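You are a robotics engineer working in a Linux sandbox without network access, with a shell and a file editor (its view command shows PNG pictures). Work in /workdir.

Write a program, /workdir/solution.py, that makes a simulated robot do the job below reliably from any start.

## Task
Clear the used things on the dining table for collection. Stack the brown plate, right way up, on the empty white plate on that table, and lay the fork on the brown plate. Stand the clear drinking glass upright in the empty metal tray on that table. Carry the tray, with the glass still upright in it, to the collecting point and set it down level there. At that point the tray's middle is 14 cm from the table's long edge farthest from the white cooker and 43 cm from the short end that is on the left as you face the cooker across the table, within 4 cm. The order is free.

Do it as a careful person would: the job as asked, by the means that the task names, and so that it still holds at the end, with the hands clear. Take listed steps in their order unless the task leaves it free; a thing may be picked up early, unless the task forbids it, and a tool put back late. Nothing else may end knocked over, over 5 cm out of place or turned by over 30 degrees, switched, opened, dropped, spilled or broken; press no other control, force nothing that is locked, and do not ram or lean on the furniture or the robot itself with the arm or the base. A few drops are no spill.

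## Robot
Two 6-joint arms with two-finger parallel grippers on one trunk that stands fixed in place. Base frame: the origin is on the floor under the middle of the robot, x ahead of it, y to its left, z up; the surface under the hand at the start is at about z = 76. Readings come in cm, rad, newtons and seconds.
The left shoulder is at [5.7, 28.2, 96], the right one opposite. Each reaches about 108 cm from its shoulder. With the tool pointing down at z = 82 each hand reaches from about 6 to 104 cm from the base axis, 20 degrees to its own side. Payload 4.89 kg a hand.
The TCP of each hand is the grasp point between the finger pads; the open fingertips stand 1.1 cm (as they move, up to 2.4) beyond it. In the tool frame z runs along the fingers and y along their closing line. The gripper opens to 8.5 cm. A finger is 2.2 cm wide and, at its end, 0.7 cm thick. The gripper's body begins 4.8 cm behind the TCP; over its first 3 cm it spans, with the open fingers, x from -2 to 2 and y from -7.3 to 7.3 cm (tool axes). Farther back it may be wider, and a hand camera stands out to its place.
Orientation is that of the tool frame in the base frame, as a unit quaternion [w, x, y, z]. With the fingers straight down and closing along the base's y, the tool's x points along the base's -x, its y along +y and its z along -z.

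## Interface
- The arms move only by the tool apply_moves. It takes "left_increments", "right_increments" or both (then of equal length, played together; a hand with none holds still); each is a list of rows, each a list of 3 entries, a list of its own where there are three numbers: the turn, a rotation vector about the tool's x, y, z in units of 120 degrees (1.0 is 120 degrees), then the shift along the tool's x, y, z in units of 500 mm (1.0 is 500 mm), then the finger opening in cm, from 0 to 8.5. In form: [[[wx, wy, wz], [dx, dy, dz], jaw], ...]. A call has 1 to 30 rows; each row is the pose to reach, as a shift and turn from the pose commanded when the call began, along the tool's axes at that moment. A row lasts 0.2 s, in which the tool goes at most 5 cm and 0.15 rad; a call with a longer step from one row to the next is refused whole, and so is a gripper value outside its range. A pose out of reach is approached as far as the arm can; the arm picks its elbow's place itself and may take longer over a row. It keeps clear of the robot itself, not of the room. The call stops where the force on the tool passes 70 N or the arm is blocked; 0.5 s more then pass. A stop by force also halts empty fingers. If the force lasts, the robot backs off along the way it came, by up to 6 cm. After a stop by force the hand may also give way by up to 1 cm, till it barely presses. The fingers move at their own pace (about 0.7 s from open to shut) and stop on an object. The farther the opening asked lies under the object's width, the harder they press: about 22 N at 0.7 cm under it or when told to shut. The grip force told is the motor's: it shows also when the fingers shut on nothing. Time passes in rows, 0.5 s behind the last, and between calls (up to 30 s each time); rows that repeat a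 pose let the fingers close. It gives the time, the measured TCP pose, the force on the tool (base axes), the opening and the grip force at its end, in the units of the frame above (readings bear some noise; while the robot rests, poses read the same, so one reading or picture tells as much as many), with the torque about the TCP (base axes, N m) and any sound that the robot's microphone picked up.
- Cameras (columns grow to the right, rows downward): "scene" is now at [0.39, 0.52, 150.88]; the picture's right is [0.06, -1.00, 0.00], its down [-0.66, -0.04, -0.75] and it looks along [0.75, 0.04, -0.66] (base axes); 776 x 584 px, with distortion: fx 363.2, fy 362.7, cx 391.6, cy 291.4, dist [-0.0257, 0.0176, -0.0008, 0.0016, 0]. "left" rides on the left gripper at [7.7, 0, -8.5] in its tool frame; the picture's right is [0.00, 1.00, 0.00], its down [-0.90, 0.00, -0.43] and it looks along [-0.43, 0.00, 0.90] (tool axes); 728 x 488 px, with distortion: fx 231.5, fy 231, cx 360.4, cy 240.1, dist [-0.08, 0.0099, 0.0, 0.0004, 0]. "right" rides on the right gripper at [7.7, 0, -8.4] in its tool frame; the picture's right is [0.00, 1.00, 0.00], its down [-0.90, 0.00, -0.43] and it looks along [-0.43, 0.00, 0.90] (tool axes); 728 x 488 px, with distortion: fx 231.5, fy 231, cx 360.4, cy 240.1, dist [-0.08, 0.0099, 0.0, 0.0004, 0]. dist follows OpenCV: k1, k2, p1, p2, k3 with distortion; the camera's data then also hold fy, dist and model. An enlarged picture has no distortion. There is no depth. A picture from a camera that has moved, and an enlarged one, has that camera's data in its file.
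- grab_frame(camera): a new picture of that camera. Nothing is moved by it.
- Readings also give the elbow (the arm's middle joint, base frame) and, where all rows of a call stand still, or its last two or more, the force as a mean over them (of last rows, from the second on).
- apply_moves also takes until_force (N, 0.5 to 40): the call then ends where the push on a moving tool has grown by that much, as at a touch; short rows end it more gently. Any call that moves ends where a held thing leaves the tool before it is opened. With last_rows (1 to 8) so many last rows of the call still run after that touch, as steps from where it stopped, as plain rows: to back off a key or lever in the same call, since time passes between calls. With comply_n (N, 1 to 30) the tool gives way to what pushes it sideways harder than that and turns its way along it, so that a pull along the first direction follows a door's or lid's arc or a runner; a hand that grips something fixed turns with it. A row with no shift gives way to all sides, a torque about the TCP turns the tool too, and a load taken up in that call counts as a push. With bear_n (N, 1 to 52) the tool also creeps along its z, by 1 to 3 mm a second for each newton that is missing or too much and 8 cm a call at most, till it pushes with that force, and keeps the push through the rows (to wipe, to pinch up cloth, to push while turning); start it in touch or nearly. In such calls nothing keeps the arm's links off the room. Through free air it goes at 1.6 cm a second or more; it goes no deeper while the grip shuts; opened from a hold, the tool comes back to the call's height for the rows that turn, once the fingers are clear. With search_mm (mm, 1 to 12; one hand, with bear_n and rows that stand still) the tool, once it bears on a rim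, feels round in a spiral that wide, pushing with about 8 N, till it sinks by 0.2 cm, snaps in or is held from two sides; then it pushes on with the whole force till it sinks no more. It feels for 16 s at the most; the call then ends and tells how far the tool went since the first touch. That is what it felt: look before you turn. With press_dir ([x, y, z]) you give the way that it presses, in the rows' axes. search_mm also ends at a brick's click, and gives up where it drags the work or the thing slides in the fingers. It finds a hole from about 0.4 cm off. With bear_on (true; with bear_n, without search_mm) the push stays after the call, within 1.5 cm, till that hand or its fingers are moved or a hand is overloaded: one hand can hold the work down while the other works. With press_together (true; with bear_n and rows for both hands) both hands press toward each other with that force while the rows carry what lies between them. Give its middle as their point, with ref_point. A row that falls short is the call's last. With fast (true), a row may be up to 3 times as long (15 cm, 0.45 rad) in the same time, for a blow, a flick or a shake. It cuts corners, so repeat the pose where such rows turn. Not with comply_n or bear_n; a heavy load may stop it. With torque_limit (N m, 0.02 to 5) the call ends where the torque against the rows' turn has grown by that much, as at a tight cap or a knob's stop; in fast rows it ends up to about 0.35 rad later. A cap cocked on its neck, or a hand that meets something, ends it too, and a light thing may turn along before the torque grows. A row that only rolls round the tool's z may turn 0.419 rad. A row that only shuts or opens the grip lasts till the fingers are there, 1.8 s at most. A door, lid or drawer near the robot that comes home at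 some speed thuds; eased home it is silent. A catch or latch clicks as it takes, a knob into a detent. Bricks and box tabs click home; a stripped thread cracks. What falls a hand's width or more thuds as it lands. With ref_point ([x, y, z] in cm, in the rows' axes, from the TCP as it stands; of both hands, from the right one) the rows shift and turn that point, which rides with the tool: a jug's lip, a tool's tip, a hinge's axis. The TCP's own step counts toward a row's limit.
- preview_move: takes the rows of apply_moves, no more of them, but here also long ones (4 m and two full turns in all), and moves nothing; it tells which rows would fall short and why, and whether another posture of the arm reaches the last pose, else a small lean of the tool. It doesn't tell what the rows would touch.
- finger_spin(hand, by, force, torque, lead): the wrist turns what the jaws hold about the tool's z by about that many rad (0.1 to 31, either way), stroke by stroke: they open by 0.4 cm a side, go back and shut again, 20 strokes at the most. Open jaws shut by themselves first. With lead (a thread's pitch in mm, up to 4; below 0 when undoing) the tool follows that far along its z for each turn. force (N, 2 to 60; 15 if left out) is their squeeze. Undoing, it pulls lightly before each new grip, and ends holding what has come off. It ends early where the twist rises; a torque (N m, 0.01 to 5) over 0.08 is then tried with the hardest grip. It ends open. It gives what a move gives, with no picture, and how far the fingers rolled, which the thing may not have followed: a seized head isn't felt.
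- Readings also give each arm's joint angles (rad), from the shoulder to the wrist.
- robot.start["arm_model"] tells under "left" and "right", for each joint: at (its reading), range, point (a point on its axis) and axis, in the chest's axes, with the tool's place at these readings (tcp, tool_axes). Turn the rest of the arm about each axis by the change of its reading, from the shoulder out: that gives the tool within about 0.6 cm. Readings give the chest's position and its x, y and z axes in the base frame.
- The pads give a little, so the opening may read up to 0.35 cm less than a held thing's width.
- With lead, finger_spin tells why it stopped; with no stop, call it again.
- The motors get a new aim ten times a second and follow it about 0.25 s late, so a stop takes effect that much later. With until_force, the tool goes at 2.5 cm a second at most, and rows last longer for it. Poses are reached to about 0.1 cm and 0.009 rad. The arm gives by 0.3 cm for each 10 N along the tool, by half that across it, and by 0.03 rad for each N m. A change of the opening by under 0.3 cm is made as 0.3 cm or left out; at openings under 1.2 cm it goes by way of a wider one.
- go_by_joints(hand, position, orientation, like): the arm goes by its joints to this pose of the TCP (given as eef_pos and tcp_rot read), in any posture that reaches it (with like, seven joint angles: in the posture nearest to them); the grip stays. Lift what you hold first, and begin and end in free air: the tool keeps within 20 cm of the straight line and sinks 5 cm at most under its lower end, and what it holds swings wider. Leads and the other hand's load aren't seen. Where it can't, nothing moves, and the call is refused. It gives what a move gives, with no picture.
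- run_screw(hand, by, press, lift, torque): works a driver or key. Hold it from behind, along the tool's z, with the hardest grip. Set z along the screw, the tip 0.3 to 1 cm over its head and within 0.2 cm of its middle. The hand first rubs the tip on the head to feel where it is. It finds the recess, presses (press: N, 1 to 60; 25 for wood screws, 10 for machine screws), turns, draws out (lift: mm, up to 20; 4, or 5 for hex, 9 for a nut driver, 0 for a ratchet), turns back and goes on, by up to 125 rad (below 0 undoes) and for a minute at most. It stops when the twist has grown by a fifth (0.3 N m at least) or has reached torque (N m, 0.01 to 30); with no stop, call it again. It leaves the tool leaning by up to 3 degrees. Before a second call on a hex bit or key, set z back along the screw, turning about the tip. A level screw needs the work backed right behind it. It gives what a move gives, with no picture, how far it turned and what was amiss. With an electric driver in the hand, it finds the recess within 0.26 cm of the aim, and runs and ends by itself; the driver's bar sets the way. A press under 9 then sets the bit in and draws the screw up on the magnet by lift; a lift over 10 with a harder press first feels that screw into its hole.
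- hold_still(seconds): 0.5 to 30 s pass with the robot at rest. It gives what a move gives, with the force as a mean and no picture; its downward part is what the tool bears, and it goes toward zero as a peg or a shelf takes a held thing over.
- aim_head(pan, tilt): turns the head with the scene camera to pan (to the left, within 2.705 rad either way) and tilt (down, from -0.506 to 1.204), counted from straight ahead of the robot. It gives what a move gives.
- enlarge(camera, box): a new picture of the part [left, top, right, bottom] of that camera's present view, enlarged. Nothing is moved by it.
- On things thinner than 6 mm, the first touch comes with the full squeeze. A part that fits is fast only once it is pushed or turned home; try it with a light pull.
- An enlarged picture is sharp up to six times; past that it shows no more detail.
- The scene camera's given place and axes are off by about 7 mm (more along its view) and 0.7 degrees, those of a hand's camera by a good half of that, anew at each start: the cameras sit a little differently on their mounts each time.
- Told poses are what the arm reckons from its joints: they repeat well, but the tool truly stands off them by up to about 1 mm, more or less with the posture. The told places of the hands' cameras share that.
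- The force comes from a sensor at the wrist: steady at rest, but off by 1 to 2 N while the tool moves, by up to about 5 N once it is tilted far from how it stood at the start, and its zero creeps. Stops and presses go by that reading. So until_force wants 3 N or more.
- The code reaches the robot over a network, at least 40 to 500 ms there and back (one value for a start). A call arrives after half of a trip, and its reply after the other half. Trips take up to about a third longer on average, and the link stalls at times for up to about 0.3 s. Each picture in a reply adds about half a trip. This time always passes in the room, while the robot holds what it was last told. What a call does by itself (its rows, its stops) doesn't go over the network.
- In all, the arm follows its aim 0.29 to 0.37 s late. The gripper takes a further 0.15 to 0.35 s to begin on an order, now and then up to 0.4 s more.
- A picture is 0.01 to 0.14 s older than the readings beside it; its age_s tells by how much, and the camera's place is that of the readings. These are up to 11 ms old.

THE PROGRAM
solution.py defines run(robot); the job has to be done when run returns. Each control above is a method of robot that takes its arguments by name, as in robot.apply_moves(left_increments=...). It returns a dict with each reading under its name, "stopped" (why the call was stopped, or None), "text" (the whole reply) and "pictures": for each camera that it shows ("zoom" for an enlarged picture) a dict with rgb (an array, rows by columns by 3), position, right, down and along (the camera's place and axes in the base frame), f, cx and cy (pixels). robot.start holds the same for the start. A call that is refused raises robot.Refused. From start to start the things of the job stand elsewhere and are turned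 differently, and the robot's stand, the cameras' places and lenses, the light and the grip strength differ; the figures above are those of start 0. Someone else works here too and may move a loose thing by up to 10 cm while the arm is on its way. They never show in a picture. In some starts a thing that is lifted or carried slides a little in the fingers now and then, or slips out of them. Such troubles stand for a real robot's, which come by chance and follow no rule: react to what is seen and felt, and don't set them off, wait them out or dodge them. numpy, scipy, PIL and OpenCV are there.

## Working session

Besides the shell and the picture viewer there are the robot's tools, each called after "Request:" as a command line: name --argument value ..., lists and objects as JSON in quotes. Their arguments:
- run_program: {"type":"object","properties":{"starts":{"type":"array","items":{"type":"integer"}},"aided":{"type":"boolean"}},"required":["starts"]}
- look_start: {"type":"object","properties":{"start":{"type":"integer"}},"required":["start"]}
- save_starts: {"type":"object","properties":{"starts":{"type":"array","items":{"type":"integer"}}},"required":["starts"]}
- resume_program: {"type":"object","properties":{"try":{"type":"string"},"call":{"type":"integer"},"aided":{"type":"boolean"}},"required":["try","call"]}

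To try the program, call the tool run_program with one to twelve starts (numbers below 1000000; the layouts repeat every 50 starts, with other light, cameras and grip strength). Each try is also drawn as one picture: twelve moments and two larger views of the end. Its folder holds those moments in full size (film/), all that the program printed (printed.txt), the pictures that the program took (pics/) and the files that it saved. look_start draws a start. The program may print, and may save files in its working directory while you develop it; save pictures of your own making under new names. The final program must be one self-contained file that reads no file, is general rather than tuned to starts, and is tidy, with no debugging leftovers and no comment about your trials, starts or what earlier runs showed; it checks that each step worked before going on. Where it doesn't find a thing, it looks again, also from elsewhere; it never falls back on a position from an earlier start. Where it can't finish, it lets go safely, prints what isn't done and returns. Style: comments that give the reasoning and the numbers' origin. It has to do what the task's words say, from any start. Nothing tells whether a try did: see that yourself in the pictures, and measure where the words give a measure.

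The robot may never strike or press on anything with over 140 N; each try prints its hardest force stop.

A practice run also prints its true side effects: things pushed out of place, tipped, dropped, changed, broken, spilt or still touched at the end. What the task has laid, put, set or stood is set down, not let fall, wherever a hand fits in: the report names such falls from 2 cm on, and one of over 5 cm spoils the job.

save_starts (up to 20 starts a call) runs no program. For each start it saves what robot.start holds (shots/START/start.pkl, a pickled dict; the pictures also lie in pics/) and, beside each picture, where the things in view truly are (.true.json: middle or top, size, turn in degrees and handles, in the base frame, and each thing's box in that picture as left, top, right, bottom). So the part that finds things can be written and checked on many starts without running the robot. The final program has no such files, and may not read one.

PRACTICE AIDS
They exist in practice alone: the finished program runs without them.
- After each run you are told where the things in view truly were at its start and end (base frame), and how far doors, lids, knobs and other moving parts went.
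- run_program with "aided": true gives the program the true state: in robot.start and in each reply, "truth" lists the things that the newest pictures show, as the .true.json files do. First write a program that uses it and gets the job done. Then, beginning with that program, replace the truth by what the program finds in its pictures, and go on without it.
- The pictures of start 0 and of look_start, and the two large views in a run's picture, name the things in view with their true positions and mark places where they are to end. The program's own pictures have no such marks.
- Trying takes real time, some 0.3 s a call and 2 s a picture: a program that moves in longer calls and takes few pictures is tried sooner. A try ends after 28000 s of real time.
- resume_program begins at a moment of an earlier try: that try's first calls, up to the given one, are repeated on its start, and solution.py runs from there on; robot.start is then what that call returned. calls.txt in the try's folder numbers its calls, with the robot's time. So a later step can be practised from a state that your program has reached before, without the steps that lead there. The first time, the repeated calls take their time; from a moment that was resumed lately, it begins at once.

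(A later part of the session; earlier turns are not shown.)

```bash
cd /workdir && ls -la . src dev tools && cat build.sh && cat src/a_geometry.py src/b_arm.py
```

```text
.:
total 84
drwxr-xr-x 11 agent agent  4096 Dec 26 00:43 .
drwxr-xr-x 22 root  root   4096 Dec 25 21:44 ..
drwxr-xr-x  2 agent agent  4096 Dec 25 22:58 __pycache__
-rwxr-xr-x  1 agent agent   417 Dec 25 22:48 build.sh
drwxr-xr-x  2 agent agent  4096 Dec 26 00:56 dev
drwxr-xr-x  2 agent agent  4096 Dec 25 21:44 pics
drwxr-xr-x 59 agent agent  4096 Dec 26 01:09 runs
drwxr-xr-x 52 agent agent  4096 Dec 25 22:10 shots
-rw-r--r--  1 agent agent 29636 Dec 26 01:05 solution.py
drwxr-xr-x  2 agent agent  4096 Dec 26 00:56 src
drwxr-xr-x  3 agent agent  4096 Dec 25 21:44 start0
drwxr-xr-x  2 agent agent  4096 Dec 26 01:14 tools
drwxr-xr-x  2 agent agent  4096 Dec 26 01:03 view

dev:
total 96
drwxr-xr-x  2 agent agent 4096 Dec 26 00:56 .
drwxr-xr-x 11 agent agent 4096 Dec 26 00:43 ..
-rw-r--r--  1 agent agent  623 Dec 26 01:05 d1.py
-rw-r--r--  1 agent agent 1607 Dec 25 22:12 e1.py
-rw-r--r--  1 agent agent 1182 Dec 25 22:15 e2.py
-rw-r--r--  1 agent agent 3131 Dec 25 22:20 e3.py
-rw-r--r--  1 agent agent  580 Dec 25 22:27 e4.py
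-rw-r--r--  1 agent agent 3082 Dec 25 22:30 e5.py
-rw-r--r--  1 agent agent 4250 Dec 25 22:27 lib0.py
-rw-r--r--  1 agent agent  872 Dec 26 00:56 logger.py
-rw-r--r--  1 agent agent 3987 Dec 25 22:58 truth_eyes.py
-rw-r--r--  1 agent agent  422 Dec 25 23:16 x1.py
-rw-r--r--  1 agent agent 1199 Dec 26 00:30 x10.py
-rw-r--r--  1 agent agent 1488 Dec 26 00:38 x11.py
-rw-r--r--  1 agent agent  609 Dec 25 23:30 x2.py
-rw-r--r--  1 agent agent  884 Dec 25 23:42 x3.py
-rw-r--r--  1 agent agent 1020 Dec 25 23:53 x4.py
-rw-r--r--  1 agent agent 1040 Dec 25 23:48 x5.py
-rw-r--r--  1 agent agent  929 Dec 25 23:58 x6.py
-rw-r--r--  1 agent agent 1248 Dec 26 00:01 x7.py
-rw-r--r--  1 agent agent  465 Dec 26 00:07 x8.py
-rw-r--r--  1 agent agent 1084 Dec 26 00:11 x9.py
-rw-r--r--  1 agent agent 1346 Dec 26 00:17 xhead.py

src:
total 76
drwxr-xr-x  2 agent agent  4096 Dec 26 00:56 .
drwxr-xr-x 11 agent agent  4096 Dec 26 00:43 ..
-rw-r--r--  1 agent agent  5182 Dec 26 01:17 a_geometry.py
-rw-r--r--  1 agent agent  8170 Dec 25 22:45 b_arm.py
-rw-r--r--  1 agent agent 12352 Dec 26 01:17 c1_match.py
-rw-r--r--  1 agent agent  9519 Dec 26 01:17 c2_eyes.py
-rw-r--r--  1 agent agent 15633 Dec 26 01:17 d_plan.py
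-rw-r--r--  1 agent agent  7319 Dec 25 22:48 e_job.py

tools:
total 76
drwxr-xr-x  2 agent agent 4096 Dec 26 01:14 .
drwxr-xr-x 11 agent agent 4096 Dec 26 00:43 ..
-rw-r--r--  1 agent agent 1683 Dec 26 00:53 dv.py
-rw-r--r--  1 agent agent 1537 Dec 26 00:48 ev0.py
-rw-r--r--  1 agent agent 1823 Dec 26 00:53 ev1.py
-rw-r--r--  1 agent agent  873 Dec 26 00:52 ev2.py
-rw-r--r--  1 agent agent  990 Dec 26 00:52 ev3.py
-rw-r--r--  1 agent agent 1848 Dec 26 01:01 ev4.py
-rw-r--r--  1 agent agent  709 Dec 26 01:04 ev5.py
-rw-r--r--  1 agent agent 1288 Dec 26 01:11 ev6.py
-rw-r--r--  1 agent agent  914 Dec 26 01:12 ev7.py
-rw-r--r--  1 agent agent 1117 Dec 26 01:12 ev8.py
-rw-r--r--  1 agent agent 1074 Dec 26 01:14 ev9.py
-rw-r--r--  1 agent agent  759 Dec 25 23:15 logs.py
-rw-r--r--  1 agent agent  698 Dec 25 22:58 odd.py
-rw-r--r--  1 agent agent  440 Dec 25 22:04 sheet.py
-rw-r--r--  1 agent agent  623 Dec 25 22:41 tk.py
-rw-r--r--  1 agent agent 2871 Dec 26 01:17 tp.py
-rw-r--r--  1 agent agent  441 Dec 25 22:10 truth.py
#!/bin/bash
cd /workdir
case $1 in
 truth) cat src/a_geometry.py src/b_arm.py dev/truth_eyes.py src/d_plan.py src/e_job.py > solution.py;;
 dev) cat src/a_geometry.py src/b_arm.py src/c_eyes.py src/d_plan.py src/e_job.py dev/logger.py > solution.py;;
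 final) cat src/a_geometry.py src/b_arm.py src/c_eyes.py src/d_plan.py src/e_job.py > solution.py;;
esac
python3 -m py_compile solution.py && wc -l solution.py; date
"""Clear the dining table: glass into the tray, brown plate onto the white one, fork onto the
brown plate, tray to the collecting point.

The program repeats one cycle: survey the table with the head camera, choose a step that is
still open, measure its thing with a hand camera, move it, and survey again. So every step is
checked, and a thing that was moved or has slipped is simply taken up where it now is.

Lengths are in cm and angles in degrees (joints: rad). A pose is a 4 x 4 matrix in the base frame.
"""
from dataclasses import dataclass
from itertools import product

import cv2
import numpy as np
from scipy.ndimage import map_coordinates, maximum_filter, maximum_filter1d, uniform_filter1d
from scipy.optimize import least_squares, minimize
from scipy.spatial import cKDTree
from scipy.spatial.transform import Rotation

TABLE_Z = 76.0              # given height of the surface under the hands
FROM_LONG_EDGE = 14.0       # the collecting point, as the task words it
FROM_LEFT_END = 43.0
OPEN = 8.5                  # widest opening of the fingers


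# ---------------------------------------------------------------------------- poses

def shift(x=0.0, y=0.0, z=0.0):
    pose = np.eye(4)
    pose[:3, 3] = x, y, z
    return pose


def turn(axis, degrees):
    i, j = {"x": (1, 2), "y": (2, 0), "z": (0, 1)}[axis]
    c, s = np.cos(np.radians(degrees)), np.sin(np.radians(degrees))
    pose = np.eye(4)
    pose[i, i], pose[i, j], pose[j, i], pose[j, j] = c, -s, s, c
    return pose


def spin(rotvec):
    pose = np.eye(4)
    pose[:3, :3] = cv2.Rodrigues(np.array(rotvec, float))[0]
    return pose


def rotvec(pose):
    return Rotation.from_matrix(pose[:3, :3]).as_rotvec()


def inv(pose):
    return np.linalg.inv(pose)


def place(pose, points):
    """Points given in the frame of pose, in the base frame."""
    return np.asarray(points, float) @ pose[:3, :3].T + pose[:3, 3]


def level(x, y, z, yaw=0.0):
    return shift(x, y, z) @ turn("z", yaw)


def yaw_of(pose):
    return np.degrees(np.arctan2(pose[1, 0], pose[0, 0]))


def tilt_of(pose):
    return np.degrees(np.arccos(np.clip(pose[2, 2], -1, 1)))


def apart(a, b):
    """Distance between two poses as seen from above."""
    return np.linalg.norm(a[:2, 3] - b[:2, 3])


def blend(a, b, share):
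    pose = a @ spin(share * rotvec(inv(a) @ b))
    pose[:3, 3] = a[:3, 3] + share * (b[:3, 3] - a[:3, 3])
    return pose


DOWN = turn("y", 180)       # fingers straight down, hand camera on the side of -x


def leaning(degrees):
    """Fingers down and leaning towards +x by that much; they close along y."""
    return turn("y", -degrees) @ DOWN


# ---------------------------------------------------------------------------- the things
# Each has its origin under its middle; the tray's length and the fork's tines lie along +x.

PLATE_R, PLATE_H = 11.0, 2.6        # rim of either plate
GLASS_R, GLASS_H = 3.3, 9.5
TRAY_L, TRAY_W, TRAY_H = 28.0, 19.0, 4.5
TRAY_FLOOR = 0.4
NAPKIN = 24.0                       # a square, lying open beside the tray or partly under it
FORK_L = 18.2


@dataclass(frozen=True)
class Rest:
    below: str          # what a thing is to end on
    rise: float         # how much higher than that its foot is then
    half: tuple         # half extent of the box round that one's middle in which it lies on it


RESTS_ON = {
    "glass": Rest("tray", TRAY_FLOOR, (TRAY_L / 2 - 2.5, TRAY_W / 2 - 2.5)),
    "brown": Rest("white", 0.9, (5, 5)),        # nested, rim over rim
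    "fork": Rest("brown", 1.7, (7, 7)),         # its ends bridge the dish
}


def circle(radius, z, count=None):
    angle = np.linspace(0, 2 * np.pi, count or int(2 * np.pi * radius) + 1, endpoint=False)
    return np.stack([radius * np.cos(angle), radius * np.sin(angle), np.full_like(angle, z)], 1)


def rounded_box(length, width, corner, z, count=96):
    """Evenly spaced points round a rectangle with rounded corners."""
    arc = circle(corner, z, 64) @ turn("z", 180 / 64)[:3, :3].T
    arc[:, :2] += np.sign(arc[:, :2]) * [length / 2 - corner, width / 2 - corner]
    loop = np.vstack([arc, arc[:1]])
    along = np.r_[0, np.cumsum(np.linalg.norm(np.diff(loop, axis=0), axis=1))]
    at = np.linspace(0, along[-1], count, endpoint=False)
    return np.stack([np.interp(at, along, loop[:, k]) for k in range(3)], 1)


def grid(xs, ys, z=0.0):
    return np.array([(x, y, z) for x in xs for y in ys], float)


_DISH = np.vstack([circle(r, np.interp(r, [6.0, PLATE_R], [0.2, PLATE_H]))
                   for r in np.linspace(1, PLATE_R, 9)])
# Points about 1 cm apart on each thing's surface, for keeping clear of it.
SURFACE = {
    "brown": _DISH,
    "white": _DISH,
    "glass": np.vstack([circle(np.interp(z, [0, 7], [2.4, GLASS_R]), z)
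                        for z in np.linspace(0, GLASS_H, 9)]),
    "tray": np.vstack([rounded_box(TRAY_L - 0.3 * d, TRAY_W - 0.3 * d, 1.5, TRAY_H - d)
                       for d in np.linspace(0, TRAY_H, 5)]
                      + [grid(np.arange(-12, 13, 1.5), np.arange(-7.5, 8, 1.5), TRAY_FLOOR)]),
    "fork": np.vstack([grid(np.linspace(-FORK_L / 2, FORK_L / 2, 19), [-0.7, 0.7], z)
                       for z in (0.0, 0.8)]),
}


# ---------------------------------------------------------------------------- the arms

def fingertip(jaw):
    """How far the fingertips stand beyond the TCP: they ride on links 5.75 cm long, which
    gives the stated 1.1 cm when open and 2.4 cm when shut."""
    return np.sqrt(5.75 ** 2 - (jaw / 2 - 0.55) ** 2) - 3.3


def gripper_balls(jaw):
    """The gripper and its camera as balls (x, y, z, radius) in the tool frame."""
    tip, half = fingertip(jaw), jaw / 2
    knuckle = (5.55 + 0.65 * (jaw / OPEN) ** 0.5, -6.4 - 2.4 * jaw / OPEN)
    outline = np.array([(half + 0.35, tip - 0.35, 0.35), (half + 0.6, tip - 3.0, 0.6),
                        (half + 2.55, tip - 5.1, 0.6), (*knuckle, 0.6)])
    side = np.vstack([np.linspace(a, b, 4) for a, b in zip(outline, outline[1:])])
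    balls = [(x, sign * y, z, r) for y, z, r in side for sign in (-1, 1) for x in (-0.75, 0.75)]
    balls += [(0, y, -6.8, 2.0) for y in (-2.5, 0, 2.5)]
    balls += [(0, 0, z, 4.2) for z in (-10.5, -14, -17.5, -21, -24.2, -26.5)]
    balls += [(8.2, 0, -9.7, 2.9)]
    return np.array(balls)


class Arm:
    """One arm: its kinematics (a UR type, solved in closed form with the elbow up) and moves."""

    def __init__(self, link, side):
        self.link, self.side = link, side
        self.sign = 1 if side == "left" else -1
        self.jaw = OPEN
        model = link.state["arm_model"][side]
        point, axis = np.array(model["point"]), np.array(model["axis"])
        self.limits = np.array(model["range"])[[0, 1, 3, 4, 5, 6]]
        self.base = point[0] + link.state["chest position"]

        def across(vector, direction):
            return np.linalg.norm(np.cross(vector, direction))

        self.upper = across(point[3] - point[1], axis[1])
        self.fore = across(point[4] - point[3], axis[1])
        self.sideways = (point[5] - point[0]) @ axis[1]
        self.wrist = across(point[6] - point[5], axis[6])
        self.tool = across(np.array(model["tcp"]) - point[5], axis[5])

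    def reading(self, name):
        return self.link.state[f"{self.side}_{name}"]

    @property
    def pose(self):
        w, x, y, z = self.reading("tcp_rot")
        return shift(*self.reading("eef_pos")) @ spin(Rotation.from_quat([x, y, z, w]).as_rotvec())

    @property
    def joints(self):
        return np.array(self.reading("joint angles"))[[0, 1, 3, 4, 5, 6]]

    @property
    def gap(self):
        return self.reading("finger_gap")

    def frames(self, q):
        """Poses of the shoulder, elbow, first wrist joint and TCP at the joint angles q."""
        q = np.degrees(q)
        shoulder = shift(*self.base) @ turn("z", -self.sign * q[0]) @ turn("y", q[1])
        elbow = shoulder @ shift(z=self.upper) @ turn("y", q[2])
        wrist = elbow @ shift(0, self.sideways, self.fore) @ turn("y", -q[3])
        tool = (wrist @ shift(x=self.wrist) @ turn("x", self.sign * (q[4] - 90))
                @ shift(z=-self.tool) @ turn("z", self.sign * q[5]) @ DOWN)
        return shoulder, elbow, wrist, tool

    def solve(self, pose):
        """Joint angles for a TCP pose, or None. The arm stays 1 cm short of full stretch, 0.12 rad
        off the joints' ends and 21 degrees off the wrist's singular posture, and a low wrist
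        stays 19 cm ahead of the shoulder, clear of the robot's platform."""
        x, z = pose[:3, 0], pose[:3, 2]
        centre = pose[:3, 3] - self.tool * z - self.base
        distance = np.hypot(centre[0], centre[1])
        if distance < 2 * abs(self.sideways):
            return None
        pan = np.arctan2(centre[1], centre[0]) - np.arcsin(self.sideways / distance)
        ahead = np.array([np.cos(pan), np.sin(pan), 0])
        left = np.array([-ahead[1], ahead[0], 0])
        if abs(z @ left) > 0.93:
            return None
        axis = np.cross(z, left)
        axis /= np.linalg.norm(axis)
        wrist = centre - self.wrist * axis
        out, up = wrist @ ahead, wrist[2]
        a, b = self.upper, self.fore
        if np.hypot(out, up) > a + b - 1.0 or (wrist[0] < 19 and up < 0):
            return None
        elbow = np.arccos((out ** 2 + up ** 2 - a * a - b * b) / (2 * a * b))
        lift = np.arctan2(out, up) - np.arctan2(b * np.sin(elbow), a + b * np.cos(elbow))
        pitch = np.arctan2(-axis[2], axis @ ahead)
        roll = np.arctan2(np.cross(axis, x) @ z, -axis @ x)
        q = np.array([-self.sign * pan, lift, elbow, lift + elbow - pitch,
                      np.pi / 2 + self.sign * np.arcsin(z @ left), self.sign * roll])
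        inside = (q > self.limits[:, 0] + 0.12) & (q < self.limits[:, 1] - 0.12)
        return q if inside.all() else None

    def balls(self, q, jaw):
        """The whole arm as balls (x, y, z, radius) in the base frame."""
        shoulder, elbow, wrist, tool = self.frames(q)
        balls = gripper_balls(jaw)
        balls[:, :3] = place(tool, balls[:, :3])
        s = self.sideways
        for frame, start, end, radius in ((wrist, (-2, 0, 0), (self.wrist, 0, 0), 4.3),
                                          (wrist, (0, 0, 0), (0, -1.1 * s, 0), 4.3),
                                          (elbow, (0, 0, 0), (0, 0, self.fore), 5.0),
                                          (elbow, (0, 0, 0), (0, 1.1 * s, 0), 6.5),
                                          (shoulder, (0, s, 0), (0, s, self.upper), 6.5)):
            count = int(np.linalg.norm(np.subtract(end, start)) / 3.5) + 2
            centres = place(frame, np.linspace(start, end, count))
            balls = np.vstack([balls, np.c_[centres, np.full(count, radius)]])
        return balls

    def rows(self, poses):
        """Poses as rows of apply_moves: turns in units of 120 degrees, shifts of 50 cm."""
        here = inv(self.pose)
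        return [[(rotvec(here @ pose) / np.radians(120)).tolist(),
                 ((here @ pose)[:3, 3] / 50).tolist(), float(self.jaw)] for pose in poses]

    def follow(self, corners, step=4.0, swing=7.0, **guard):
        """Go through the poses at up to step cm and swing degrees a row, with a gentle start
        and stop. False if the robot ended the move early."""
        corners = [self.pose] + list(corners)
        lengths = [max(np.linalg.norm(b[:3, 3] - a[:3, 3]) / step,
                       np.degrees(np.linalg.norm(rotvec(inv(a) @ b))) / swing, 1e-3)
                   for a, b in zip(corners, corners[1:])]
        along = np.r_[0, np.cumsum(lengths)]
        count = int(np.ceil(along[-1]))
        if count > 28:                                  # a call has 30 rows at most
            middle = np.interp(min(27, count / 2), along, range(len(corners)))
            k = int(middle)
            stop = blend(corners[k], corners[k + 1], middle - k)
            return (self.follow(corners[1:k + 1] + [stop], step, swing, **guard)
                    and self.follow(corners[k + 1:], step, swing, **guard))
        pace = np.ones(1) if count == 1 else np.r_[0.3, 0.7, np.ones(count - 2), 0.7, 0.3]
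        at = np.interp(np.cumsum(pace) / pace.sum() * along[-1], along, range(len(corners)))
        index = np.minimum(at.astype(int), len(corners) - 2)
        poses = [blend(corners[k], corners[k + 1], a - k) for k, a in zip(index, at)]
        reply = self.link.call("apply_moves", **{self.side + "_increments": self.rows(poses)}, **guard)
        return not reply["stopped"]

    def touch(self, pose, force):
        """Creep towards pose; True if something pushed back with that force on the way."""
        return not self.follow([pose], step=0.35, swing=2.0, until_force=force)

    def set_jaw(self, jaw, pose=None):
        """Open or shut the fingers, and wait the second that they take to start and arrive."""
        self.jaw = jaw
        rows = self.rows([self.pose if pose is None else pose] * 5)
        self.link.call("apply_moves", **{self.side + "_increments": rows})


class Link:
    """The robot's controls, and its newest readings."""

    def __init__(self, robot):
        self.robot = robot
        self.state = dict(robot.start)

    def call(self, control, **arguments):
        reply = getattr(self.robot, control)(**arguments)
        self.state.update(reply)
        return reply
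```

```bash
cd /workdir && cat src/c1_match.py
```

```text
# ---------------------------------------------------------------------------- finding things
# A picture is redrawn as seen from straight above at the height of a thing's rim. There the
# rim has its true size and shape whichever camera took it, so one pattern finds it.

CELL = 0.1                  # cm to a pixel of these top views
COARSE = 3                  # the search goes over every third pixel


def camera_pose(picture):
    pose = shift(*picture["position"])
    pose[:3, :3] = np.c_[picture["right"], picture["down"], picture["along"]]
    return pose


def pixels(picture, pose, points):
    ray = place(inv(pose), points)
    flat = np.clip(ray[..., :2] / np.maximum(ray[..., 2:], 0.01), -3, 3)
    k1, k2 = picture.get("dist", (0, 0))[:2]
    square = (flat ** 2).sum(-1, keepdims=True)
    focal = [picture["f"], picture.get("fy", picture["f"])]
    return flat * (1 + k1 * square + k2 * square ** 2) * focal + [picture["cx"], picture["cy"]]


def plane(centre, half, z, cell=CELL):
    xs, ys = (c + cell * np.arange(-round(h / cell), round(h / cell) + 1) for c, h in zip(centre, half))
    return np.stack(np.broadcast_arrays(xs[:, None], ys[None, :], z), -1)


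class View:
    """Pictures taken from one pose. The balls (x, y, z, radius) hide what lies behind them."""

    def __init__(self, pictures, pose, balls=()):
        self.pictures, self.pose, self.balls = pictures, pose, np.reshape(balls, (-1, 4))

    def top(self, points):
        """Colours at a grid of points, and which of them are in free view. Where pictures
        overlap they fade into each other, for each has its own exposure."""
        colour, weight, free = 0, 0, False
        centres, radii = self.balls[:, :3], self.balls[:, 3]
        depths = place(inv(self.pose), centres)[:, 2]
        for picture in self.pictures:
            rows, columns = picture["rgb"].shape[:2]
            mask = np.ones((rows, columns), np.uint8)
            for (u, v), radius, depth in zip(pixels(picture, self.pose, centres), radii, depths):
                if depth > radius + 1:
                    cv2.circle(mask, (int(u), int(v)), int((radius + 0.3) * picture["f"] / depth), 0, -1)
            at = pixels(picture, self.pose, points).astype(np.float32)
            inside = np.minimum(at, np.float32([columns, rows]) - at).min(-1).clip(1e-3)[..., None]
            colour += inside * cv2.remap(picture["rgb"], at, None, cv2.INTER_LINEAR,
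                                         borderMode=cv2.BORDER_REPLICATE)
            weight += inside
            free |= cv2.remap(mask, at, None, cv2.INTER_NEAREST) > 0
        return np.log(colour / weight + 12), free       # 12 grey levels drown the grain in the dark


def blur(image, cm):
    return cv2.GaussianBlur(image, (0, 0), cm / CELL)


def ramp(value, low, high):
    return np.clip((value - low) / (high - low), 0, 1)


def edges(light):
    """Cosine and sine of twice the direction across an edge, fading out for faint ones. Wood
    grain and wicker then cancel round a closed outline, and a faint rim counts like a bold one."""
    dx, dy = np.gradient(blur(light, 0.06), CELL, axis=(0, 1))
    xx, yy, xy = (blur((a * b).mean(-1), 0.08) for a, b in ((dx, dx), (dy, dy), (dx, dy)))
    return np.dstack([xx - yy, 2 * xy]) / (xx + yy + 0.5 ** 2)[..., None]


def dent(image, width):
    """How far streaks up to that wide lie under their surroundings."""
    size = int(width / CELL) | 1
    disc = cv2.getStructuringElement(cv2.MORPH_ELLIPSE, (size, size))
    return cv2.morphologyEx(blur(image, 0.05), cv2.MORPH_BLACKHAT, disc)


def warmth(light):
    """Red over blue: about 1 for the wood, 0 for white and steel."""
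    return light[..., 0] - light[..., 2]


def greenness(light):
    return light[..., 1] - (light[..., 0] + light[..., 2]) / 2


def pale(light):
    return ramp(warmth(light), 0.6, 0.35)


def white(light):
    return pale(light) * ramp(light[..., 1], 4.6, 5.0) * ramp(greenness(light), 0.1, 0.04)


def steel(light):
    return pale(light) * ramp(blur(greenness(light), 0.5), 0.08, 0.03)


def cloth(light):
    """The napkin's green and white checks, 3.5 cm from one to the next."""
    return ramp(warmth(light), 0.35, 0.2) * ramp(cv2.dilate(blur(greenness(light), 0.2), np.ones((31, 31))), 0.05, 0.1)


def dark_bar(light):
    return ramp(dent(light[..., 0], 2.8), 0.1, 0.45)


def dark_line(light):
    return ramp(dent(light[..., 1], 0.7), 0.05, 0.45)


def brighter(light):
    return ramp(light[..., 1] - blur(light[..., 1], 2.0), -0.25, 0.25)


def stroke(points, edge=0.0, tone=0.0):
    """A line of a pattern as rows (x, y, direction across it, weight of an edge along it,
    weight of the thing's tone on it)."""
    dx, dy = np.gradient(points[:, :2], axis=0).T
    return np.c_[points[:, :2], np.arctan2(dx, -dy), np.tile([edge, tone], (len(points), 1)) / len(points)]


def ring(radius, **weights):
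    return stroke(circle(radius, 0, 120), **weights)


def box(length, width, corner, grown, **weights):
    return stroke(rounded_box(length + 2 * grown, width + 2 * grown, max(corner + grown, 0.1), 0, 200), **weights)


def bar(start, end, **weights):
    return stroke(np.linspace(start, end, 40), **weights)


@dataclass(frozen=True)
class Pattern:
    height: float           # of the outline over the thing's foot
    tone: callable          # what sets the thing off from its surroundings, from 0 to 1
    turns: range            # the yaws to try; they span the thing's symmetry
    least: float            # about 0.6 of a clear view's score: less is not taken for the thing
    strokes: list


# Strokes of positive weight lie on the thing's lines; those of negative weight lie beside them,
# so that clutter, which has edges everywhere, scores nothing.
ROUND = range(1)
RIM = [ring(10.3, edge=0.5), ring(11.0, edge=0.5), ring(9.4, edge=-0.3), ring(11.9, edge=-0.3)]
PATTERNS = {
    "white": Pattern(PLATE_H, white, ROUND, 0.7,
                     RIM + [ring(5, tone=0.2), ring(10.7, tone=0.4), ring(11.6, tone=-0.4)]),
    "brown": Pattern(PLATE_H, white, ROUND, 0.36,
                     RIM + [ring(9.6, tone=-0.3), ring(10.7, tone=-0.3)]),
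    # The tray's flange is 0.9 cm wide, centred on its nominal outline.
    "tray": Pattern(TRAY_H, steel, range(0, 180, 4), 0.62,
                    [box(TRAY_L, TRAY_W, 1.8, grown, edge=edge, tone=tone) for grown, edge, tone in
                     ((-1.2, -0.2, 0.1), (-0.45, 0.4, 0), (0, 0, 0.4), (0.45, 0.5, 0), (1.2, -0.3, -0.5))]),
    "napkin": Pattern(0.1, cloth, range(-45, 45, 3), 0.35,
                      [box(NAPKIN, NAPKIN, 0, grown, edge=edge, tone=tone) for grown, edge, tone in
                       ((-4, 0, 0.2), (-1, 0, 0.2), (-0.4, 0, 0.2), (0, 0.2, 0), (0.4, 0, -0.3), (1, 0, -0.3))]),
    # The handle is 1.4 cm wide and ends at x = 0.5, the neck at 4; the head is 2.2 cm wide.
    "fork": Pattern(0.6, dark_bar, range(0, 360, 6), 0.55,
                    [bar((x0, side * y), (x1, side * y), edge=edge / 2, tone=tone / 2)
                     for side in (-1, 1) for x0, x1, y, edge, tone in
                     ((-8.8, 0.3, 0.3, 0, 0.2), (-8.8, 0.3, 0.7, 0.25, 0.2), (-8.8, 0.3, 1.5, -0.2, -0.4),
                      (1.0, 3.6, 0.15, 0.1, 0.15), (1.0, 3.6, 0.9, -0.05, -0.15),
                      (4.2, 8.8, 0.3, 0.15, 0.1), (4.2, 8.8, 0.9, 0.15, 0.1), (4.2, 8.8, 1.9, -0.2, -0.2))]
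                    + [bar((x, -0.5), (x, 0.5), edge=0.05) for x in (-9.1, 0.5)]
                    + [bar((x, 0), (x * 1.15, 0), edge=-0.08, tone=-0.08) for x in (-9.8, 9.8)]),
    # The rim is a thin dark ring. It is round at this height only if the glass stands upright.
    "glass": Pattern(GLASS_H, dark_line, ROUND, 0.62,
                     [ring(3.2, edge=0.6, tone=0.6), ring(2.6, edge=-0.15, tone=-0.3),
                      ring(3.8, edge=-0.15, tone=-0.3)]),
    # The table's top is brighter than the floor and the chairs. One edge alone scores 0.7.
    "corner": Pattern(0, brighter, range(-14, 15, 2), 0.9,
                      [bar((inward, -inward), end, edge=edge, tone=tone) for inward, edge, tone in
                       ((1.5, 0, 0.2), (0.5, 0, 0.3), (0, 0.2, 0), (-0.5, 0, -0.3), (-1.5, 0, -0.2))
                       for end in ((inward, -24), (18, -inward))]),
}


def glass_sides(camera, rim):
    """The glass's sides as that camera sees them, and the yaws that point them at it. They tell
    the glass from the wicker behind its rim. From nearly above there are none."""
    x, y, height = rim - camera
    shrink = height / (height + GLASS_H - 1)
    end = np.hypot(x, y) * (shrink - 1)
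    if end > -6:
        return [], ROUND
    sides = [bar((-2.5, side * 3.1), (end, side * 2.5 * shrink), edge=0.2) for side in (-1, 1)]
    return sides, np.degrees(np.arctan2(y, x)) + np.arange(-32, 33, 8)


def find(name, view, frame, half, expected=None):
    """Search for a thing that stands in a box: frame is the box's middle, at the height of the
    thing's foot, and half its half extent. Gives (score, pose). A find where the thing was
    expected counts a fifth more."""
    pattern = PATTERNS[name]
    strokes, yaws = pattern.strokes, pattern.turns
    if name == "glass":
        sides, yaws = glass_sides(view.pose[:3, 3], place(frame, (0, 0, pattern.height)))
        strokes = strokes + sides
    strokes = np.vstack(strokes)
    reach = np.linalg.norm(strokes[:, :2], axis=1).max()
    points = plane(frame[:2, 3], np.abs(frame[:2, :2]) @ half + reach, frame[2, 3] + pattern.height)
    light, free = view.top(points)
    fields = np.dstack([edges(light), pattern.tone(light), np.ones_like(free)]) * free[..., None]
    fields = np.ascontiguousarray(fields.transpose(2, 0, 1), np.float32)

    def laid(yaw):
        """The pattern's points when turned, and their weights on the four fields."""
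        across, edge, tone = 2 * (strokes[:, 2] + np.radians(yaw)), strokes[:, 3], strokes[:, 4]
        size = np.abs(edge) + np.abs(tone)
        return (strokes[:, :2] @ turn("z", yaw)[:2, :2].T,
                (edge * np.cos(across), edge * np.sin(across), tone, size / size.sum()))

    def score(sums):
        """Up to a quarter of a thing may be hidden at no loss."""
        return sum(sums[:3]) / np.maximum(sums[3], 0.75)

    def refine(x, y, yaw):
        def misfit(step):
            offsets, weights = laid(yaw + 8 * step[2])      # 8 degrees move a rim by about 1 cm
            at = ((offsets + (x, y) + step[:2] - points[0, 0, :2]) / CELL).T
            return -score([map_coordinates(f, at, order=1) @ w for f, w in zip(fields, weights)])

        fit = minimize(misfit, np.zeros(3), method="Nelder-Mead",
                       options=dict(initial_simplex=0.2 * np.eye(4, 3, -1), xatol=0.01, fatol=1e-3))
        pose = level(x + fit.x[0], y + fit.x[1], frame[2, 3], yaw + 8 * fit.x[2])
        pose = alike(name, pose, frame if expected is None else expected)
        return -fit.fun * (1.2 if expected is not None and moved(name, pose, expected) < 3 else 1), pose

    cell = CELL * COARSE
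    coarse = [cv2.blur(field, (COARSE, COARSE))[::COARSE, ::COARSE] for field in fields]
    middles = points[::COARSE, ::COARSE]
    bins = cell * (np.arange(-round(reach / cell) - 1, round(reach / cell) + 1) + 0.5)
    scores = []
    for yaw in yaws:
        offsets, weights = laid(yaw)
        scores.append(score([cv2.filter2D(field, -1, np.histogram2d(*offsets.T, bins, weights=w)[0])
                             for field, w in zip(coarse, weights)]))
    scores = np.where((np.abs(place(inv(frame), middles)[..., :2]) <= half).all(-1), scores, -9)
    peaks = np.argwhere(scores == maximum_filter(scores, 7))
    peaks = peaks[np.argsort(-scores[tuple(peaks.T)])[:6]]
    return max((refine(*middles[i, j, :2], yaws[k]) for k, i, j in peaks), key=lambda fit: fit[0])


def alike(name, pose, other):
    """Of the poses in which a symmetric thing looks the same, the one turned most like other."""
    period = {"fork": 360, "corner": 360, "tray": 180, "napkin": 90}.get(name, 0.01)
    return pose @ turn("z", period * round(yaw_of(inv(pose) @ other) / period))


def moved(name, pose, other):
    """How far the ends of a thing lie apart in two poses, seen from above."""
    ends = [(-9, 0, 0), (9, 0, 0)]
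    return np.linalg.norm((place(alike(name, pose, other), ends) - place(other, ends))[:, :2], axis=1).max()
```

```bash
cd /workdir && cat src/c2_eyes.py
```

```text
def standing_things(view, corner):
    """Points in what else stands on the table: the basket, the mug, the jug and the bowl, which
    are straw, red or blue. Each is given half again the height that its outline shows, since
    its pale top may not count to that, and 15 cm at most."""
    cell = 0.5
    points = plane(place(corner, (42, -65, 0)), (40, 63), TABLE_Z, cell)
    light, _ = view.top(points)
    smooth = cv2.GaussianBlur(light, (0, 0), 1.5)
    straw = (greenness(smooth) > np.median(greenness(smooth)) + 0.055) & (warmth(smooth) > 0.25)
    red = (greenness(light) < -0.15) & (light[..., 0] > 4.4)
    filled = np.zeros(points.shape[:2], np.uint8)
    for mask in (straw, red, warmth(light) < -0.25):
        mask = cv2.morphologyEx(mask.astype(np.uint8), cv2.MORPH_OPEN, np.ones((5, 5)))
        for outline in cv2.findContours(mask, cv2.RETR_EXTERNAL, cv2.CHAIN_APPROX_SIMPLE)[0]:
            if cv2.boundingRect(outline)[3] * cell > 8:     # what stands is drawn out; a stain is not
                cv2.fillConvexPoly(filled, cv2.convexHull(outline), 1)
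    camera, columns, found = view.pose[:3, 3], points[::2, ::2][filled[::2, ::2] > 0], []
    above = camera[2] - TABLE_Z
    for height in range(16):
        behind = camera + (columns - camera) * above / (above - height / 1.5)
        at = ((behind - points[0, 0])[:, :2] / cell).T
        columns = columns[map_coordinates(filled, at, order=0, mode="nearest") > 0]
        found.append(columns + [0, 0, height])
    return np.vstack(found)


def hiding(view, world, names):
    """The view with those things masked too."""
    points = [place(world[name], SURFACE[name]) for name in names if name in world]
    return View(view.pictures, view.pose, np.vstack([view.balls] + [np.c_[p, np.full(len(p), 0.6)] for p in points]))


def locate(name, view, world, frame, half):
    """The pose of a thing that shows in that box or on what it belongs on; else None."""
    covers = {"white": ["brown"], "napkin": ["tray"], "fork": ["tray", "glass", "brown", "white"]}
    score, pose = find(name, hiding(view, world, covers.get(name, ())), frame, half, world.get(name))
    if name in RESTS_ON and RESTS_ON[name].below in world:
        # Seen aslant, a raised thing also fits on the table a little farther off: a tie goes to this.
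        rest = RESTS_ON[name]
        raised = find(name, view, world[rest.below] @ shift(z=rest.rise), rest.half, world.get(name))
        if raised[0] * 1.1 > score:
            score, pose = raised
    return pose if score > PATTERNS[name].least else None


def mount_errors(sightings):
    """How each camera truly sits, from sightings (camera, its told pose, thing, point seen).
    All sightings of one thing should agree to 0.15 cm, while a mount is off by about 0.5 cm and
    0.5 degrees on each axis. A hand camera's error turns with the wrist, which gives it away."""
    cameras = ("scene", "left", "right")
    names = np.array([name for _, _, name, _ in sightings])

    def errors(values):
        return {camera: shift(*six[:3]) @ spin(np.radians(six[3:]))
                for camera, six in zip(cameras, values.reshape(3, 6))}

    def misfit(values):
        error, hits = errors(values), []
        for camera, told, _, point in sightings:
            pose = told @ error[camera]
            ray = pose[:3, :3] @ place(inv(told), point)
            hits.append((pose[:3, 3] + ray * (point[2] - pose[2, 3]) / ray[2])[:2])
        hits = np.array(hits)
        scatter = [hits[names == name] - hits[names == name].mean(0) for name in set(names)]
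        return np.r_[np.vstack(scatter).ravel() / 0.15, values / 0.5]

    return errors(least_squares(misfit, np.zeros(18), loss="soft_l1", f_scale=1.5).x)


class Eyes:
    """The cameras. They fill in the world: a dict with the pose of each thing that has been
    found, that of the table's near left "corner", and points in the "others" on the table."""

    # All that the arms can reach, in three boxes; the head camera enlarges each about 3 times.
    TILES = [(shift(73, y, TABLE_Z), (30, 23)) for y in (44, 0, -44)]
    REACH = (shift(72, 0, TABLE_Z), (27, 58))

    def __init__(self, link, arms):
        self.link, self.arms = link, {arm.side: arm for arm in arms}
        self.lens = dict(link.state["pictures"])
        self.mount = {side: inv(arm.pose) @ camera_pose(self.lens[side]) for side, arm in self.arms.items()}
        self.error = {camera: np.eye(4) for camera in self.lens}

    def view(self, camera, pictures):
        balls = np.vstack([arm.balls(arm.joints, arm.gap) for arm in self.arms.values()])
        return View(pictures, camera_pose(pictures[0]) @ self.error[camera], balls)

    def frame(self, camera):
        self.lens[camera] = self.link.call("grab_frame", camera=camera)["pictures"][camera]
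        return self.view(camera, [self.lens[camera]])

    def zoom(self, camera, *boxes, height=5):
        """A view made of enlarged pictures of boxes (frame, half extent) of that height."""
        lens = self.lens[camera]
        told = self.arms[camera].pose @ self.mount[camera] if camera in self.arms else camera_pose(lens)
        size = np.array(lens["rgb"].shape[1::-1])
        pictures = []
        for frame, (x, y) in boxes:
            at = pixels(lens, told, place(frame, list(product((-x, x), (-y, y), (0, height)))))
            edges_px = np.r_[np.clip(at.min(0), 0, size - 60), np.clip(at.max(0), 60, size)]
            reply = self.link.call("enlarge", camera=camera, box=edges_px.astype(int).tolist())
            pictures.append(reply["pictures"]["zoom"])
        return self.view(camera, pictures)

    def calibrate(self, hand_views):
        """Uncorrected, the cameras misplace things by up to 3 cm (head) and 1 cm (hands), which is
        more than a grip allows. The things themselves serve as marks to correct them by."""
        self.frame("scene")
        head, world, sightings = self.zoom("scene", *self.TILES), {}, []
        for name in ("brown", "white", "tray", "glass", "fork"):
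            pattern = PATTERNS[name]
            covered = hiding(head, world, list(world) if name in ("white", "fork") else ())
            world[name] = find(name, covered, *self.REACH)[1]
            sightings.append(("scene", head.pose, name, place(world[name], (0, 0, pattern.height))))
            for camera, view in hand_views:
                if apart(world[name], view.pose) < 36:      # seen within 45 degrees of the vertical
                    score, pose = find(name, view, world[name], (4, 4))
                    if score > pattern.least:
                        sightings.append((camera, view.pose, name, place(pose, (0, 0, pattern.height))))
        self.error = mount_errors(sightings)

    def corner(self, camera):
        """The robot stands at the long edge that is farthest from the cooker and faces it, so the
        collecting point is measured from the near left corner. A hand camera sees that from
        above; the head would take the table's front face for a part of its top."""
        below = shift(*self.arms[camera].pose[:2, 3], TABLE_Z) @ shift(-8, 16)
        score, pose = find("corner", self.zoom(camera, (below @ shift(8, -4), (20, 22))), below, (16, 20))
        return pose if score > PATTERNS["corner"].least else None

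    def survey(self, world):
        """Bring the world up to date from the head camera; what it doesn't show is dropped."""
        world["others"] = standing_things(self.frame("scene"), world["corner"])
        view = self.zoom("scene", *self.TILES)
        stacked = "brown" in world and "white" in world and apart(world["brown"], world["white"]) < 5
        for name in ("brown", "white", "tray", "glass", "napkin", "fork"):
            pose = locate(name, view, world, *tabletop(world))
            if pose is not None:
                world[name] = pose
            elif name == "white" and stacked and "brown" in world:
                # Hidden under the brown plate, and if that has been moved, moved along with it.
                if apart(world["brown"], world["white"]) > 5:
                    world["white"] = shift(*world["brown"][:2, 3], TABLE_Z)
                    world["brown"] = locate("brown", view, world, world["white"], (1, 1))
            else:
                world.pop(name, None)

    def close(self, arm, name, world):
        """Look at one thing with the hand near it. Gives its pose, or None. The box is 11 cm wide
        to each side, for the thing may have been moved by 10. The glass and the fork show best
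        to the hand camera; the plates and the tray it sees at a glancing angle or only in part."""
        frame = shift(*world[name][:2, 3], TABLE_Z)
        size = {"glass": 8, "tray": 26}.get(name, 21)
        for camera in (arm.side, "scene")[::1 if name in ("glass", "fork") else -1]:
            view = self.zoom(camera, (frame, (size, size)), height=PATTERNS[name].height + 1)
            pose = locate(name, view, world, frame, (11, 11))
            if pose is not None:
                return pose
        return None

    def held_plate(self, expected):
        """Where the head camera sees the brown plate in the hand, or None."""
        frame = shift(*expected[:3, 3])
        score, pose = find("brown", self.zoom("scene", (frame, (16, 16))), frame, (4, 4), expected)
        return pose if score > PATTERNS["brown"].least else None


def tabletop(world):
    """The box of the table's top that the arms can reach."""
    return world["corner"] @ shift(29, -65), (27, 60)
```

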